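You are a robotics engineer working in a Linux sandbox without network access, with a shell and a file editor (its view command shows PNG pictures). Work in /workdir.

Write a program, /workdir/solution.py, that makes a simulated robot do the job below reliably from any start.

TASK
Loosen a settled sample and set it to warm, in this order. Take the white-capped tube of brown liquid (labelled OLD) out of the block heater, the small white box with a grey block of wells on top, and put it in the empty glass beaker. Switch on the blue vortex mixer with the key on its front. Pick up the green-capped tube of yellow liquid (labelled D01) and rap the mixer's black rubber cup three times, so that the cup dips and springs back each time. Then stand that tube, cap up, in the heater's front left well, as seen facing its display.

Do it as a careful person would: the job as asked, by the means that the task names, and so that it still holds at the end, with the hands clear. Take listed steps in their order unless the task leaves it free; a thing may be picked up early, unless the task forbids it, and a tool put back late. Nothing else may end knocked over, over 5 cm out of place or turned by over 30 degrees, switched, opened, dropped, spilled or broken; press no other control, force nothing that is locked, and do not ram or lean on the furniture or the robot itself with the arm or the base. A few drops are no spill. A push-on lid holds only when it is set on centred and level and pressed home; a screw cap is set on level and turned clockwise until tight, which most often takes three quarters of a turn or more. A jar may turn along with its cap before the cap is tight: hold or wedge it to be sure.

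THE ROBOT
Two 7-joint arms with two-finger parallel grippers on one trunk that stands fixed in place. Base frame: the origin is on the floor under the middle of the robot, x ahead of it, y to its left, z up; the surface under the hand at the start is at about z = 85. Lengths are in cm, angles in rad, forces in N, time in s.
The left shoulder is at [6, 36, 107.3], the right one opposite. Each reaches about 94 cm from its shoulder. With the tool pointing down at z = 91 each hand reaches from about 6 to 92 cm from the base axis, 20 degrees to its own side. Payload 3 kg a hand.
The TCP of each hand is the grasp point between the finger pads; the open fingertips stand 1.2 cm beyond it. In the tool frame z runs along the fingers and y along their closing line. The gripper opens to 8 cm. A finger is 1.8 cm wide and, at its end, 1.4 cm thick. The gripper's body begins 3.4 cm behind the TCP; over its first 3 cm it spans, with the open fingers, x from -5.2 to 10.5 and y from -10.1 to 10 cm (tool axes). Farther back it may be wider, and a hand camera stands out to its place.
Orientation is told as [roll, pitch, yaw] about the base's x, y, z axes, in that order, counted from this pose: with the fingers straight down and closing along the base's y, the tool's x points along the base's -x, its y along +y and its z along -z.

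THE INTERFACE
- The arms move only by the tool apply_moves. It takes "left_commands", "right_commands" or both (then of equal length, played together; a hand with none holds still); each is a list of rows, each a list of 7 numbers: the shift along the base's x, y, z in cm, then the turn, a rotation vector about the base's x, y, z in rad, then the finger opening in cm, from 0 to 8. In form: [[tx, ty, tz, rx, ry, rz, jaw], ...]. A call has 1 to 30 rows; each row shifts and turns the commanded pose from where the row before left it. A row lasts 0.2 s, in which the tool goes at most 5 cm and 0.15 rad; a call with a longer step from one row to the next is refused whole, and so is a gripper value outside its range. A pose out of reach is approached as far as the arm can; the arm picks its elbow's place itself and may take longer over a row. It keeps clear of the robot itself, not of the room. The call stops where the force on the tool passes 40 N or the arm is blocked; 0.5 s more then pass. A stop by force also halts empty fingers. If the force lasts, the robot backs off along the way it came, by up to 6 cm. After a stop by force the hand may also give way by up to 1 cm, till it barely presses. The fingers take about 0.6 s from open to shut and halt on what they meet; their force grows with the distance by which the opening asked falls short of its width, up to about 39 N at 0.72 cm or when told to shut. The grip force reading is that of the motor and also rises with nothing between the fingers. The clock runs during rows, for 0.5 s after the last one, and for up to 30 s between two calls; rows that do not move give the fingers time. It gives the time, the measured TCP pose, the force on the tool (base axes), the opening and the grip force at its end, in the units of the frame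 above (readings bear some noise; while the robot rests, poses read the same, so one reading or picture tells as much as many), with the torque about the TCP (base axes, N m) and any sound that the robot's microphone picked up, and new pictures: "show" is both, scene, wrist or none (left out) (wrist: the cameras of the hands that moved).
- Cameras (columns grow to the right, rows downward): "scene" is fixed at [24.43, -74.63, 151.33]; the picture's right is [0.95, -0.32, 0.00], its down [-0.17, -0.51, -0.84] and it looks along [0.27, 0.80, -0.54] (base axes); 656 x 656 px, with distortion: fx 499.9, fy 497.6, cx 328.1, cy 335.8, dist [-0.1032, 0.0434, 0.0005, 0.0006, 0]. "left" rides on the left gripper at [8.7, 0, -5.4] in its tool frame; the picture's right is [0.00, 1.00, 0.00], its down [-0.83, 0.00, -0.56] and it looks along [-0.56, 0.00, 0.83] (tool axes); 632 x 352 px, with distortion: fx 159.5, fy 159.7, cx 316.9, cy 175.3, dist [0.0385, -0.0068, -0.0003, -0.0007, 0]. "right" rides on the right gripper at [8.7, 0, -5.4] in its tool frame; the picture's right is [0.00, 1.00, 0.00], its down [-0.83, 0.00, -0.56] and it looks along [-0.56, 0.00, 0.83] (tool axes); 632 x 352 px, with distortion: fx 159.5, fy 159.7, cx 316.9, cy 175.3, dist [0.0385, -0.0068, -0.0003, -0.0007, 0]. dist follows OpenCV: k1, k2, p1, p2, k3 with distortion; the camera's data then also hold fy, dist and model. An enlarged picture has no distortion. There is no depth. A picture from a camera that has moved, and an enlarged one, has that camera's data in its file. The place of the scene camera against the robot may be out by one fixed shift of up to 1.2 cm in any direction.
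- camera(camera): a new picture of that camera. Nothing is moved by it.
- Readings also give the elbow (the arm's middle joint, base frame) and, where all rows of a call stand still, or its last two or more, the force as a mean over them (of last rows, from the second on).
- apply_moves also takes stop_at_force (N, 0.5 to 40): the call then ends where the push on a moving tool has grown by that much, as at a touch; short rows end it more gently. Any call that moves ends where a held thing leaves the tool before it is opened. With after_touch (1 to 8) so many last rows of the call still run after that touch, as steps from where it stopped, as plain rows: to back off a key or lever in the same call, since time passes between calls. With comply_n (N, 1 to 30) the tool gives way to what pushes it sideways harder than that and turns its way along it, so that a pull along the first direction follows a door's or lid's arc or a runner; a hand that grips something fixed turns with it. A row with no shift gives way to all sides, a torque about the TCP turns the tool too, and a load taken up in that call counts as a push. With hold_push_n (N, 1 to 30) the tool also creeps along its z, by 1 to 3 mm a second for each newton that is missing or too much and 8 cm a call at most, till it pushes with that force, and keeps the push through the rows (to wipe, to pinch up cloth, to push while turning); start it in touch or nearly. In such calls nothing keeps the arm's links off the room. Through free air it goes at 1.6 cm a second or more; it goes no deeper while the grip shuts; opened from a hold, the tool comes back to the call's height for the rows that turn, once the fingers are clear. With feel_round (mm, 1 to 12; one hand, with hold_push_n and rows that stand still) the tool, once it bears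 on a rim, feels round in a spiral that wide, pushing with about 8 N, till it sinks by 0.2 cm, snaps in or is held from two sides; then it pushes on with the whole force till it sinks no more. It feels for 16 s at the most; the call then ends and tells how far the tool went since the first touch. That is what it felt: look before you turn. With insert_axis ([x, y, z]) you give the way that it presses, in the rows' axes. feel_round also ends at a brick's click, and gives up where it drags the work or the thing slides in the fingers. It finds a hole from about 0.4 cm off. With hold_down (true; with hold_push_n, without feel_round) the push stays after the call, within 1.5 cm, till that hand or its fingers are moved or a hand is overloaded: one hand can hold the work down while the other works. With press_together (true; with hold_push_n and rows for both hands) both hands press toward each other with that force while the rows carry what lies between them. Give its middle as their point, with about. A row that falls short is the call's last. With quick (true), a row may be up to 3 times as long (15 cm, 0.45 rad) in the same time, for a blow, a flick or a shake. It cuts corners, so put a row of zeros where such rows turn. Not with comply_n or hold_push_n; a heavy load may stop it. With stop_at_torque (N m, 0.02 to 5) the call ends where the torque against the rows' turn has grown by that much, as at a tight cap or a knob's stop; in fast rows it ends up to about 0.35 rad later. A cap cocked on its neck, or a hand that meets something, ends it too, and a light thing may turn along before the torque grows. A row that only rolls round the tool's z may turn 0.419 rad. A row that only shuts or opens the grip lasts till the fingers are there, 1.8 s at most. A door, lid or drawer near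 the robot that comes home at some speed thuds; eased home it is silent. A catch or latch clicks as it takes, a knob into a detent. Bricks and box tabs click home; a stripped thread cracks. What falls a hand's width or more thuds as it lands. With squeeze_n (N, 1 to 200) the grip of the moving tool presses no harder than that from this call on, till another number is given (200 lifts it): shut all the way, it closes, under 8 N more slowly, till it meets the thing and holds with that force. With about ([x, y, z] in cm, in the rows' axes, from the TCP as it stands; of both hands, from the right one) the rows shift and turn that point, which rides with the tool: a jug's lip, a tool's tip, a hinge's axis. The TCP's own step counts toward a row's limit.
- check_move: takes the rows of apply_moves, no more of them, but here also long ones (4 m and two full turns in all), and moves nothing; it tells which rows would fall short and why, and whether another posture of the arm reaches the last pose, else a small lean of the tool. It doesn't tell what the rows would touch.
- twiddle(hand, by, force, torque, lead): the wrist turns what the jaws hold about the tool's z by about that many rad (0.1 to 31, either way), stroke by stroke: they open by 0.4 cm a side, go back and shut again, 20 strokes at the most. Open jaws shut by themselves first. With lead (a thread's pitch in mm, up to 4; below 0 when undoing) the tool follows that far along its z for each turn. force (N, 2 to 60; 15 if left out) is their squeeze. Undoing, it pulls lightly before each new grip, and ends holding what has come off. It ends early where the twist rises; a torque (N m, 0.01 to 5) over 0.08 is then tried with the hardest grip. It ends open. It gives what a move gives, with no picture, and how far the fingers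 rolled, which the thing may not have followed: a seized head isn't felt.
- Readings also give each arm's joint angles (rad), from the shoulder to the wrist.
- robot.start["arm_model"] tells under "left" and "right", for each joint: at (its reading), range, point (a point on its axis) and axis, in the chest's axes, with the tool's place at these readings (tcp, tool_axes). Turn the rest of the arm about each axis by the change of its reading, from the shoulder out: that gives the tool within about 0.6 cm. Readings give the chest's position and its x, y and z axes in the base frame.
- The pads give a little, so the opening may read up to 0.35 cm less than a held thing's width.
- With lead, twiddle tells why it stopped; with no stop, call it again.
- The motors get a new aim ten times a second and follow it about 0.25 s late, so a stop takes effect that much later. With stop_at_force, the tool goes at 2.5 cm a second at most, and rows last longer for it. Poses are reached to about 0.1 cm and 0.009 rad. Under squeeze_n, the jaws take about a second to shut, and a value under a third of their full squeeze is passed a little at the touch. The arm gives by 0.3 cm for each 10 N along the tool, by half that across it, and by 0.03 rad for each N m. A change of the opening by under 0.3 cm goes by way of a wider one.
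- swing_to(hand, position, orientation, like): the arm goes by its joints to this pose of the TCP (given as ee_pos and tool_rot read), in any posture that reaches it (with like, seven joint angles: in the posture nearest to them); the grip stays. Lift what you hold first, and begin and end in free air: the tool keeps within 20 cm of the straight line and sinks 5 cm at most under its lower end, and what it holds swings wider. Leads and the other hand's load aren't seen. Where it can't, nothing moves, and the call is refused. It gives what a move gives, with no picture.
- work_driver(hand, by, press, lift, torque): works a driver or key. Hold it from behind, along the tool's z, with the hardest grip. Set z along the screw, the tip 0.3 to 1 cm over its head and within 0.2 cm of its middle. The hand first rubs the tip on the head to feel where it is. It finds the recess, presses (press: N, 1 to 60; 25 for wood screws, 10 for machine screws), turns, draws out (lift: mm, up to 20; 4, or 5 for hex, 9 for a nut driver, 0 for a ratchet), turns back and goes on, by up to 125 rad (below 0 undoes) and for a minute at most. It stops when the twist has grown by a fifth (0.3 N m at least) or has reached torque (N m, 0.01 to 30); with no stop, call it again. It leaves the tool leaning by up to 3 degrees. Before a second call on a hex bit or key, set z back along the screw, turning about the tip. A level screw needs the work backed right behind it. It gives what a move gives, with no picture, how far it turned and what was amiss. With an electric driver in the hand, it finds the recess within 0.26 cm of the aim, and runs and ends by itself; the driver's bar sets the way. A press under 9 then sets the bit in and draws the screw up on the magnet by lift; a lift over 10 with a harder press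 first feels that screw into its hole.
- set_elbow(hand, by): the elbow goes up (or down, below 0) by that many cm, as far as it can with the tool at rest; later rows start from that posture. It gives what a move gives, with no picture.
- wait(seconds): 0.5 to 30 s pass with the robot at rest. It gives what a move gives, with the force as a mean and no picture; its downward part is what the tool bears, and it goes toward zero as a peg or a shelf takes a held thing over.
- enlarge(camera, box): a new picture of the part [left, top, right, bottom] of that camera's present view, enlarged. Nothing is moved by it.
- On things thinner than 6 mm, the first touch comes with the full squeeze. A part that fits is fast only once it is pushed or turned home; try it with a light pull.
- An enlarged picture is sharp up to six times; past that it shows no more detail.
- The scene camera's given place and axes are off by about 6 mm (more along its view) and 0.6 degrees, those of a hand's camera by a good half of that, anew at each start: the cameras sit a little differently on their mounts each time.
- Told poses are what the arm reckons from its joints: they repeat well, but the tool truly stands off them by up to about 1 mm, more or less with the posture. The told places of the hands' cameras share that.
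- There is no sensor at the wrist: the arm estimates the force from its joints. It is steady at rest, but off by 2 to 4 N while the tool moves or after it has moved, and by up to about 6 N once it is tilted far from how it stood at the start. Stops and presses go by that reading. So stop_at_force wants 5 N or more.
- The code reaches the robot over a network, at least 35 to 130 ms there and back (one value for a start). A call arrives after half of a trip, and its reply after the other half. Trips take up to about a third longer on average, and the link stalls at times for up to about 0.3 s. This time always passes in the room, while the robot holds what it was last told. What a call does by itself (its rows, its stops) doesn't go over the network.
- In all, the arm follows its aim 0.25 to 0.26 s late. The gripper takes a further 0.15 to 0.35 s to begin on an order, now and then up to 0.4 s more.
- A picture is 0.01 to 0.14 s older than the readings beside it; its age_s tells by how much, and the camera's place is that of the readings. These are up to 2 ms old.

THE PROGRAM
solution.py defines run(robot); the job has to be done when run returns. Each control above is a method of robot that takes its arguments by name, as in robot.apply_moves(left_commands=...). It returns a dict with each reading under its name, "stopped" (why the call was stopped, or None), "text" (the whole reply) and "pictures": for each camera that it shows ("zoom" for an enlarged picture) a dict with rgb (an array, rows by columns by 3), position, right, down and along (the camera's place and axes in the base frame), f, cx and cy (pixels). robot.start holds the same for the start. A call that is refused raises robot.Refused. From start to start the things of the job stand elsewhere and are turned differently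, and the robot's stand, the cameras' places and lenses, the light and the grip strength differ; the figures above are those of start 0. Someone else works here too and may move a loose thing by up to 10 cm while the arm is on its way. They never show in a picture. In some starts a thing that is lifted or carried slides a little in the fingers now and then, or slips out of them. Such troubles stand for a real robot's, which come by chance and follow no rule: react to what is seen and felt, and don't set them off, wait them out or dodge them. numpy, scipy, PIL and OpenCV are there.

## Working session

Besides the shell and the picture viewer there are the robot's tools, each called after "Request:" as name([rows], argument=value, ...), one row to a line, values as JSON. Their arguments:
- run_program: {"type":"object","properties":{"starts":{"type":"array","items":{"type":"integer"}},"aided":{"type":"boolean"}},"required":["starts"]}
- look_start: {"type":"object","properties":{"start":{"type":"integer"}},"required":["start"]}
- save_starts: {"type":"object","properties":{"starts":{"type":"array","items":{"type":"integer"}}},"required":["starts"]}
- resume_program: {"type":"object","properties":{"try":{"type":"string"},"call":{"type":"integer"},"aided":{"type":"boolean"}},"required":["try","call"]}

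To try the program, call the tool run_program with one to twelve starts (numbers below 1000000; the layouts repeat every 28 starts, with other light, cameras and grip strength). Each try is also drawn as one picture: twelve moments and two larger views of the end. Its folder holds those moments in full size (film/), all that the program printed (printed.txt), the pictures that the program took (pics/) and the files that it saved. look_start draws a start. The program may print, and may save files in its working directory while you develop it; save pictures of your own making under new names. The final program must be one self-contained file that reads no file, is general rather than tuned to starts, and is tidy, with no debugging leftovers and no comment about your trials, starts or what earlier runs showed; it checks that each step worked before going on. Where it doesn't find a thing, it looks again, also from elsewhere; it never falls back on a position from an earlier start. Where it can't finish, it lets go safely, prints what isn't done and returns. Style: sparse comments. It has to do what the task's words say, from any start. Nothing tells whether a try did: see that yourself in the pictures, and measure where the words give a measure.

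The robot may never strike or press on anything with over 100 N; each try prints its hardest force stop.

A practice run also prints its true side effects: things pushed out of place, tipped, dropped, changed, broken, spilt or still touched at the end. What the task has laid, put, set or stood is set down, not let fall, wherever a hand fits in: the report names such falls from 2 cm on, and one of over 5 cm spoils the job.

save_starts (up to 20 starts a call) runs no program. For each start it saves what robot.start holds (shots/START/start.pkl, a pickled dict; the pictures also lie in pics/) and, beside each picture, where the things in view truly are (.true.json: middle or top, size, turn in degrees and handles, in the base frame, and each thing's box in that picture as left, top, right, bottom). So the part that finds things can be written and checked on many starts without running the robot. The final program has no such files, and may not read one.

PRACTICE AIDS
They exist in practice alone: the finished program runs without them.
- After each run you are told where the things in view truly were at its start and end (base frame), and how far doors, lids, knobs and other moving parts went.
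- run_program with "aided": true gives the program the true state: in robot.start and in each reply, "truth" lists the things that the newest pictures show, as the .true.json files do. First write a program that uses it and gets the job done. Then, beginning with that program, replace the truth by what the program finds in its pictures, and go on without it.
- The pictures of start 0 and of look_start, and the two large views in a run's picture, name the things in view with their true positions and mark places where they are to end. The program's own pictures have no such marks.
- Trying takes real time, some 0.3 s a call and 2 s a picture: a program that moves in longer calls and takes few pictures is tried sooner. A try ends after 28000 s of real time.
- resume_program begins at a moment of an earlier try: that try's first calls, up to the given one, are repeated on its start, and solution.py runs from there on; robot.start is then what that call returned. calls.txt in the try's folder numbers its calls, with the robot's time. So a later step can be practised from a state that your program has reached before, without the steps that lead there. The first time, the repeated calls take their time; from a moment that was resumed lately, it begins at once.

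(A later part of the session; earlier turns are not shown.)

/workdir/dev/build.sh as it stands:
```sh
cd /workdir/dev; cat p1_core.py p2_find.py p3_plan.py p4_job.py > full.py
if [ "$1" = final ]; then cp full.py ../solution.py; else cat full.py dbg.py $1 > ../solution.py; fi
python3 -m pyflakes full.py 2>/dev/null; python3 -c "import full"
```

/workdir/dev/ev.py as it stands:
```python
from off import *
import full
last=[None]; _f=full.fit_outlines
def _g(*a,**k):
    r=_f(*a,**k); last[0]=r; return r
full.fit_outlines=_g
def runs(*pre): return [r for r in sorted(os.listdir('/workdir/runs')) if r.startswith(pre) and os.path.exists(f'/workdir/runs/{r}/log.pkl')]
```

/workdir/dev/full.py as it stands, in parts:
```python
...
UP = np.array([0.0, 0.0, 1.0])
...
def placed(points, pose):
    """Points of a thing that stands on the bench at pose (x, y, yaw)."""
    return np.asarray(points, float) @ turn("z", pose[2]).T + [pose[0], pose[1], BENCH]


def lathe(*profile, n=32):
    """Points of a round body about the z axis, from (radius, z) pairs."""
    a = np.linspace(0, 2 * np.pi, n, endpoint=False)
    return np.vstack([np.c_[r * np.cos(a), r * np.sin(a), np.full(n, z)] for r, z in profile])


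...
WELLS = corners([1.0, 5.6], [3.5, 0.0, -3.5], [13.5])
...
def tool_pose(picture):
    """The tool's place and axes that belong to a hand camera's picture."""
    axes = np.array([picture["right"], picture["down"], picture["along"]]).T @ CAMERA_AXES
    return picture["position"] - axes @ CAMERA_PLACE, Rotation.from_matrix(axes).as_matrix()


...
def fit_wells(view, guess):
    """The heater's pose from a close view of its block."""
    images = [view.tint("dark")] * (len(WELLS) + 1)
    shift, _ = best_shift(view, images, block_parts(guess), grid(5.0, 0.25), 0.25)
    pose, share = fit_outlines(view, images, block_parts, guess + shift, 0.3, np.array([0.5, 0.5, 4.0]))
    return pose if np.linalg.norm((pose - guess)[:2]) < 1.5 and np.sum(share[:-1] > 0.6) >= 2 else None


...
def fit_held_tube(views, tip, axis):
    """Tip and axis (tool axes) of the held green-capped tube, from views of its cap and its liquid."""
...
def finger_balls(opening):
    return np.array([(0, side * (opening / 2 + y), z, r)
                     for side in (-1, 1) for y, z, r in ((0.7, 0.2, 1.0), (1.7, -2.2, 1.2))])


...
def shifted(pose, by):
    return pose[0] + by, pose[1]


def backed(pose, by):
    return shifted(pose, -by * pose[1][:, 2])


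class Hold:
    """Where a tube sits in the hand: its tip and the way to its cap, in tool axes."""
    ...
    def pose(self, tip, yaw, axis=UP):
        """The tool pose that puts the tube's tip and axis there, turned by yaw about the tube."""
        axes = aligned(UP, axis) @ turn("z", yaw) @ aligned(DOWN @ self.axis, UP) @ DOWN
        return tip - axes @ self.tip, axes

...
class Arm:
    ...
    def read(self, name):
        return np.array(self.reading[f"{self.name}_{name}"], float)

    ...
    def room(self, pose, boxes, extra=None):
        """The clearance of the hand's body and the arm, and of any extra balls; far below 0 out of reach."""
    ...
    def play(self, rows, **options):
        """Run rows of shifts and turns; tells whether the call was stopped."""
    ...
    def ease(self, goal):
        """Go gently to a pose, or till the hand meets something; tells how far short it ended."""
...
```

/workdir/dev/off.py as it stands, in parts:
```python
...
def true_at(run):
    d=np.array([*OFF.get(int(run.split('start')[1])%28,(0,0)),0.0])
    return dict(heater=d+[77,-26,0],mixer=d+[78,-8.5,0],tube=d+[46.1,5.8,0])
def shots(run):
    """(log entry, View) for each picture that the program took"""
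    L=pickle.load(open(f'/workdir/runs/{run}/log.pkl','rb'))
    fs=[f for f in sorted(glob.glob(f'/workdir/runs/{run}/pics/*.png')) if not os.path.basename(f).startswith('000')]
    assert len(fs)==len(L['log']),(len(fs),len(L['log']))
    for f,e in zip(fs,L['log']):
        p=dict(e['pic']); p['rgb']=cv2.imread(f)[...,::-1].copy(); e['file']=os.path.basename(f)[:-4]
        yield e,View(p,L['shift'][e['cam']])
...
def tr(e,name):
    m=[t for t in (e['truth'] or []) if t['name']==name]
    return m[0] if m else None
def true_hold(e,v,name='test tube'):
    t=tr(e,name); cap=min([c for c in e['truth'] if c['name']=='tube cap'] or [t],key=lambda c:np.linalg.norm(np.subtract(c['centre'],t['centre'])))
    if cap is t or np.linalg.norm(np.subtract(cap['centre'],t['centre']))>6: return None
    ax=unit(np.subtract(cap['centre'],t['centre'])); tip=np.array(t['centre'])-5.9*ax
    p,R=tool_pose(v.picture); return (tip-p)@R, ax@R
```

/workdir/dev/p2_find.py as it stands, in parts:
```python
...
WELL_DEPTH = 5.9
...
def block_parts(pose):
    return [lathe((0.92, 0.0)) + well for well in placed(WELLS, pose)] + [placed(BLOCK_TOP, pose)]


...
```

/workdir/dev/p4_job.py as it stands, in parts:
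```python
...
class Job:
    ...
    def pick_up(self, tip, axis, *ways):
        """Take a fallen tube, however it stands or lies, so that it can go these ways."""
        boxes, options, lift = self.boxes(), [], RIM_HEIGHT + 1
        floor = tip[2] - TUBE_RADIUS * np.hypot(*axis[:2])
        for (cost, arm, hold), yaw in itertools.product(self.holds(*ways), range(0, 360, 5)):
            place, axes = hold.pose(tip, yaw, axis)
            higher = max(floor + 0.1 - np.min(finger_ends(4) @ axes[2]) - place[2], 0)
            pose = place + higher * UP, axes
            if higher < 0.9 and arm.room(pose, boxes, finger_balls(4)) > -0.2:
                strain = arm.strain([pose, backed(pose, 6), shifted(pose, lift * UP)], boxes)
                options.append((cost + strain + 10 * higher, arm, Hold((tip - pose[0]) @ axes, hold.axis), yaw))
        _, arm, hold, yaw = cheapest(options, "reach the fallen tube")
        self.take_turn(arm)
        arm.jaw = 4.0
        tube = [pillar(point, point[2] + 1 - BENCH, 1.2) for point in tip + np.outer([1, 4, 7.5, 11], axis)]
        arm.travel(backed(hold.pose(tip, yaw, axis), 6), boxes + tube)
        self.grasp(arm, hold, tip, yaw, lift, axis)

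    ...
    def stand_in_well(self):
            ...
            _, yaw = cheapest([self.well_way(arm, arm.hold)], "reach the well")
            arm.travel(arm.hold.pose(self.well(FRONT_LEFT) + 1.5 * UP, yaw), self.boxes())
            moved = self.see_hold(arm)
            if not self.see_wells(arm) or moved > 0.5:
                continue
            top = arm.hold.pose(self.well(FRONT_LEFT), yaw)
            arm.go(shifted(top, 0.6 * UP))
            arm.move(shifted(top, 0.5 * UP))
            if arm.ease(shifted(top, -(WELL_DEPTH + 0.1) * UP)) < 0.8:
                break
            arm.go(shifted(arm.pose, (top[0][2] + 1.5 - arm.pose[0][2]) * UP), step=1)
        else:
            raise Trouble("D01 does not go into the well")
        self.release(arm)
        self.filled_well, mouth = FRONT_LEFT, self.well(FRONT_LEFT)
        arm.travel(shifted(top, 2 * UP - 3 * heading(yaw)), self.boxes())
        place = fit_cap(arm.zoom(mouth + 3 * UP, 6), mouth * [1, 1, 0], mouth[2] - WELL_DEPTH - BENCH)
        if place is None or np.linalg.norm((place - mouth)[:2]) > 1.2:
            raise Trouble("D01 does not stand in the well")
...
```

```bash
cd /workdir/dev; cat > s6.py <<'E'
from ev import *
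import re,sys
for run in runs(*sys.argv[1:]):
    try: S=list(shots(run))
    except AssertionError: continue
    H=[(e,v) for e,v in S if 'see_hold' in e['who'] and 'stand_in_well' in e['who']]
    W=[(e,v) for e,v in S if 'see_wells' in e['who'] and 'stand_in_well' in e['who']]
    if not H or not H[0][0]['truth']: continue
    th=None
    for e,v in H[:2]+W[:1]:
        if tr(e,'test tube') and th is None: th=true_hold(e,v)
    if th is None: print(run,'no truth'); continue
    f=fit_held_tube([H[0][1],H[1][1]],*th)
    ta=true_at(run); w=fit_wells(W[0][1],ta['heater']+[0.1,0.1,0])
    if f is None or w is None: print(run,f,w); continue
    p,R=tool_pose(H[0][1].picture)
    et=R@(f[0]+2.2*f[1]-th[0]-2.2*th[1]); ew=placed(WELLS[0],w)-placed(WELLS[0],ta['heater'])
    print(run,'tilt %.0f'%np.degrees(np.arctan2(-th[1][0],-th[1][2])),'shoulder err',et,'well err',ew[:2],'miss',(ew-et)[:2],'true perp %.2f'%np.cross(*th)[1])
E
python3 s6.py 00 01
```

```text
Traceback (most recent call last):
  File "/workdir/dev/s6.py", line 4, in <module>
    try: S=list(shots(run))
           ~~~~^^^^^^^^^^^^
  File "/workdir/dev/off.py", line 28, in shots
    assert len(fs)==len(L['log']),(len(fs),len(L['log']))
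                        ~^^^^^^^
TypeError: list indices must be integers or slices, not str
```

```bash
cd /workdir/dev; python3 s6.py 010 011 012 013 014 015 016
```

```text
010_start0 tilt 32 shoulder err [-0.05  0.07 -0.05] well err [-0.17  0.01] miss [-0.11 -0.05] true perp 0.13
012_start21 tilt 26 shoulder err [-0.21 -0.04 -0.02] well err [-0.33  0.02] miss [-0.12  0.05] true perp -0.05
012_start4 tilt 33 shoulder err [-0.02 -0.18  0.11] well err [-0.   -0.19] miss [ 0.02 -0.01] true perp 0.28
012_start5 tilt 32 shoulder err [ 0.05 -0.02  0.01] well err [ 0.   -0.02] miss [-0.04  0.01] true perp 0.33
013_start20 tilt 30 shoulder err [ 0.13 -0.09 -0.11] well err [0.02 0.01] miss [-0.1  0.1] true perp 0.50
013_start30 tilt 35 shoulder err [-0.05  0.02 -0.06] well err [-0.26 -0.04] miss [-0.21 -0.07] true perp 0.26
013_start31 tilt 31 shoulder err [-0.07  0.05 -0.01] well err [-0.2  -0.02] miss [-0.12 -0.08] true perp 0.05
013_start34 tilt 30 shoulder err [ 0.06 -0.05  0.02] well err [-0.07 -0.18] miss [-0.13 -0.13] true perp 0.33
013_start36 tilt 30 shoulder err [-0.11 -0.01 -0.04] well err [-0.31 -0.04] miss [-0.2  -0.02] true perp -0.10
013_start42 tilt 30 shoulder err [-0.1  -0.01 -0.05] well err [-0.19 -0.06] miss [-0.09 -0.05] true perp -0.04
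016_start1015 tilt 32 shoulder err [ 0.13 -0.08  0.03] well err [-0.08 -0.05] miss [-0.21  0.03] true perp 0.23
```

```bash
cd /workdir; cat > solution.py <<'E'
import numpy as np
def run(robot):
    print(robot.start["right_ee_pos"])
    r=robot.apply_moves(right_commands=[[0,0,0,0,0,0,0]]*2,hold_push_n=8,feel_round=6,insert_axis=[0,0,-1])
    print(r["text"][:900])
E
sed -n '95,99p' runs/017_start1021/calls.txt | cut -c1-200
```

```text
95 132.4 s apply_moves
96 134.7 s apply_moves
97 135.9 s apply_moves
98 137.3 s apply_moves
99 138.1 s apply_moves
```

Request:
resume_program(try="017_start1021", call=97)

```text
start 1021: the program ran to its end; ended at 146 s after 1 calls; force stops 0; side effects: tube d01 is still touched; picture: runs/018_start1021/film.png
truly, at the start (base frame, cm): waste tube middle [78.0, -12.5, 98.5], turned -90.0 degrees; lab beaker middle [53.6, -15.5, 89.7], turned -4.0 degrees; vortex mixer key middle [70.9, 1.5, 87.6], slid to -0.0 (shut 0.0, open 0.2); test tube middle [46.1, 15.8, 91.2], turned -90.0 degrees; vortex cup middle [78.0, 1.5, 95.5], slid to -0.0 (shut 0.0, open 0.3); front left heater well top [78.0, -12.5, 92.6], turned -90.0 degrees; cell light button middle [60.9, 39.0, 114.0], slid to -0.0 (shut 0.0, open 0.2); tube cap middle [56.0, 26.2, 96.7], turned -140.0 degrees; tube cap middle [56.0, 19.9, 96.7], turned -118.0 degrees; tube cap middle [62.0, 24.1, 96.7], turned -136.0 degrees; tube cap middle [60.0, 15.8, 96.7], turned -43.0 degrees; tube cap middle [46.1, 15.8, 96.7], turned -90.0 degrees; empty tube middle [56.0, 26.2, 91.2], turned -140.0 degrees; empty tube middle [56.0, 19.9, 91.2], turned -118.0 degrees; balance tube middle [62.0, 24.1, 91.2], turned -136.0 degrees; empty tube middle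 [60.0, 15.8, 91.2], turned -43.0 degrees
truly, at the end (base frame, cm): waste tube middle [53.9, -15.4, 91.3], turned -84.0 degrees; lab beaker middle [53.6, -15.3, 89.7], turned -3.0 degrees; vortex mixer key middle [70.9, 1.5, 87.6], slid to -0.0 (shut 0.0, open 0.2); test tube middle [78.1, -12.6, 98.5], turned -131.0 degrees; vortex cup middle [78.0, 1.5, 95.5], slid to -0.0 (shut 0.0, open 0.3); front left heater well top [78.0, -12.5, 92.6], turned -90.0 degrees; tube cap middle [78.4, -12.7, 104.0], turned -131.0 degrees; dummy tube middle [82.6, -19.5, 98.5], turned -90.0 degrees; stem thermometer middle [82.9, -19.5, 101.4], turned -90.0 degrees; block heater middle [77.0, -16.0, 91.7], turned -90.0 degrees; vortex mixer middle [78.0, 1.5, 89.5], turned -90.0 degrees; heater key middle [66.9, -20.7, 88.8], slid to -0.0 (shut 0.0, open 0.2); tube cap middle [53.9, -15.4, 96.8], turned -84.0 degrees; block heater cord middle [96.8, -20.4, 85.7]; vortex mixer cord middle [95.8, -2.6, 85.7]; centrifuge lid middle [77.8, -41.0, 102.8], turned to -0.0 degrees (shut 0.0, open 95.0)
truly, parts that move: vortex mixer key slides from 0 (shut) to 2 (open) mm: -0 at the start, -0 to -0 on the way, -0 at the end; vortex cup slides from 0 (shut) to 3 (open) mm: -0 at the start, -0 to -0 on the way, -0 at the end; cell light button slides from 0 (shut) to 2 (open) mm: -0 at the start, -0 to -0 on the way, -0 at the end; spray bottle trigger turns from 0 (shut) to 20 (open) degrees: -0 at the start, -0 to -0 on the way, -0 at the end; centrifuge start key slides from 0 (shut) to 2 (open) mm: -0 at the start, -0 to -0 on the way, -0 at the end; heater key slides from 0 (shut) to 2 (open) mm: -0 at the start, -0 to -0 on the way, -0 at the end; centrifuge lid turns from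 0 (shut) to 95 (open) degrees: -0 at the start, -0 to -0 on the way, -0 at the end; centrifuge stop key slides from 0 (shut) to 2 (open) mm: -0 at the start, -0 to -0 on the way, -0 at the end
[77.97, -12.49, 105.7]
time_s: 146.4
left_ee_pos: [31.98, 40.01, 123.0]
left_tool_rot: [0.001, -0.002, 0.003]
left_wrist_force: [1.0, 1.9, 1.1]
left_mean force: [1.86, 0.74, -0.27]
left_torque: [-0.06, 0.13, 0.08]
left_opening: 0.0
left_finger_force: 26.9
left_joint angles: [0.201, -0.955, -0.201, 2.426, -0.166, 1.658, 0.072]
left_elbow: [-14.4, 41.8, 132.2]
right_ee_pos: [78.4, -12.65, 101.93]
right_tool_rot: [0.045, -0.913, 0.277]
right_wrist_force: [-1.6, -0.5, 2.5]
right_mean force: [0.36, -1.08, 5.78]
right_torque: [0.09, -0.04, -0.32]
right_opening: 1.55
right_finger_force: 28.7
right_joint angles: [0.258, 0.513, 0.021, 1.899, -0.206, -0.185, 0.195]
right_elbow: [27.89, -30.01, 130.81]
right joints allow a turn about the tool's z of: [3.316, -4.887]
the right tool went since the first touch: [0.42, -0.13, -3.75]
chest position: [0.0, 0.0, 107.31]
chest axes: [[1.0, 0.0, 0.0], [0.0, 1.0, 0.0], [0.0, 0.0,
```

```bash
cd /workdir/dev
python3 - <<'E'
s=open('p4_job.py').read()
s=s.replace('''            if higher < 0.9 and arm.room(pose, boxes, finger_balls(4)) > -0.2:
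                strain = arm.strain([pose, backed(pose, 6), shifted(pose, lift * UP)], boxes)
                options.append((cost + strain + 10 * higher, arm, Hold((tip - pose[0]) @ axes, hold.axis), yaw))
''','''            room = min(arm.room(backed(pose, by), boxes, finger_balls(4)) for by in (0, 1.5, 3))
            if higher < 0.9 and room > -0.2:
                cost += arm.strain([pose, backed(pose, 6), shifted(pose, lift * UP)], boxes)
                options.append((cost + 10 * (higher - min(room, 1)), arm, Hold((tip - pose[0]) @ axes, hold.axis), yaw))
''')
s=s.replace('''            if arm.ease(shifted(top, -(WELL_DEPTH + 0.1) * UP)) < 0.8:
                break
''','''            if arm.ease(shifted(top, -(WELL_DEPTH + 0.1) * UP)) > 0.8:
                arm.play([np.zeros(6)] * 2, hold_push_n=8, feel_round=6, insert_axis=[0, 0, -1])
            if top[0][2] - arm.pose[0][2] > WELL_DEPTH - 0.7:
                break
''')
open('p4_job.py','w').write(s)
s=open('p2_find.py').read()
s=s.replace("lathe((0.92, 0.0)) + well","lathe((0.92, -0.1)) + well")
open('p2_find.py','w').write(s)
E
sh build.sh; python3 s6.py 010 012 013 016
```

```text
010_start0 tilt 32 shoulder err [-0.05  0.07 -0.05] well err [-0.08  0.  ] miss [-0.02 -0.06] true perp 0.13
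012_start21 tilt 26 shoulder err [-0.21 -0.04 -0.02] well err [-0.25  0.  ] miss [-0.04  0.04] true perp -0.05
012_start4 tilt 33 shoulder err [-0.02 -0.18  0.11] well err [ 0.07 -0.2 ] miss [ 0.09 -0.02] true perp 0.28
012_start5 tilt 32 shoulder err [ 0.05 -0.02  0.01] well err [ 0.07 -0.03] miss [ 0.02 -0.01] true perp 0.33
013_start20 tilt 30 shoulder err [ 0.13 -0.09 -0.11] well err [ 0.11 -0.05] miss [-0.02  0.04] true perp 0.50
013_start30 tilt 35 shoulder err [-0.05  0.02 -0.06] well err [-0.17 -0.04] miss [-0.12 -0.06] true perp 0.26
013_start31 tilt 31 shoulder err [-0.07  0.05 -0.01] well err [-0.11 -0.04] miss [-0.04 -0.09] true perp 0.05
013_start34 tilt 30 shoulder err [ 0.06 -0.05  0.02] well err [ 0.01 -0.18] miss [-0.05 -0.13] true perp 0.33
013_start36 tilt 30 shoulder err [-0.11 -0.01 -0.04] well err [-0.23 -0.05] miss [-0.12 -0.04] true perp -0.10
013_start42 tilt 30 shoulder err [-0.1  -0.01 -0.05] well err [-0.1  -0.07] miss [-0.   -0.06] true perp -0.04
016_start1015 tilt 32 shoulder err [ 0.13 -0.08  0.03] well err [ 0.   -0.06] miss [-0.12  0.02] true perp 0.23
```

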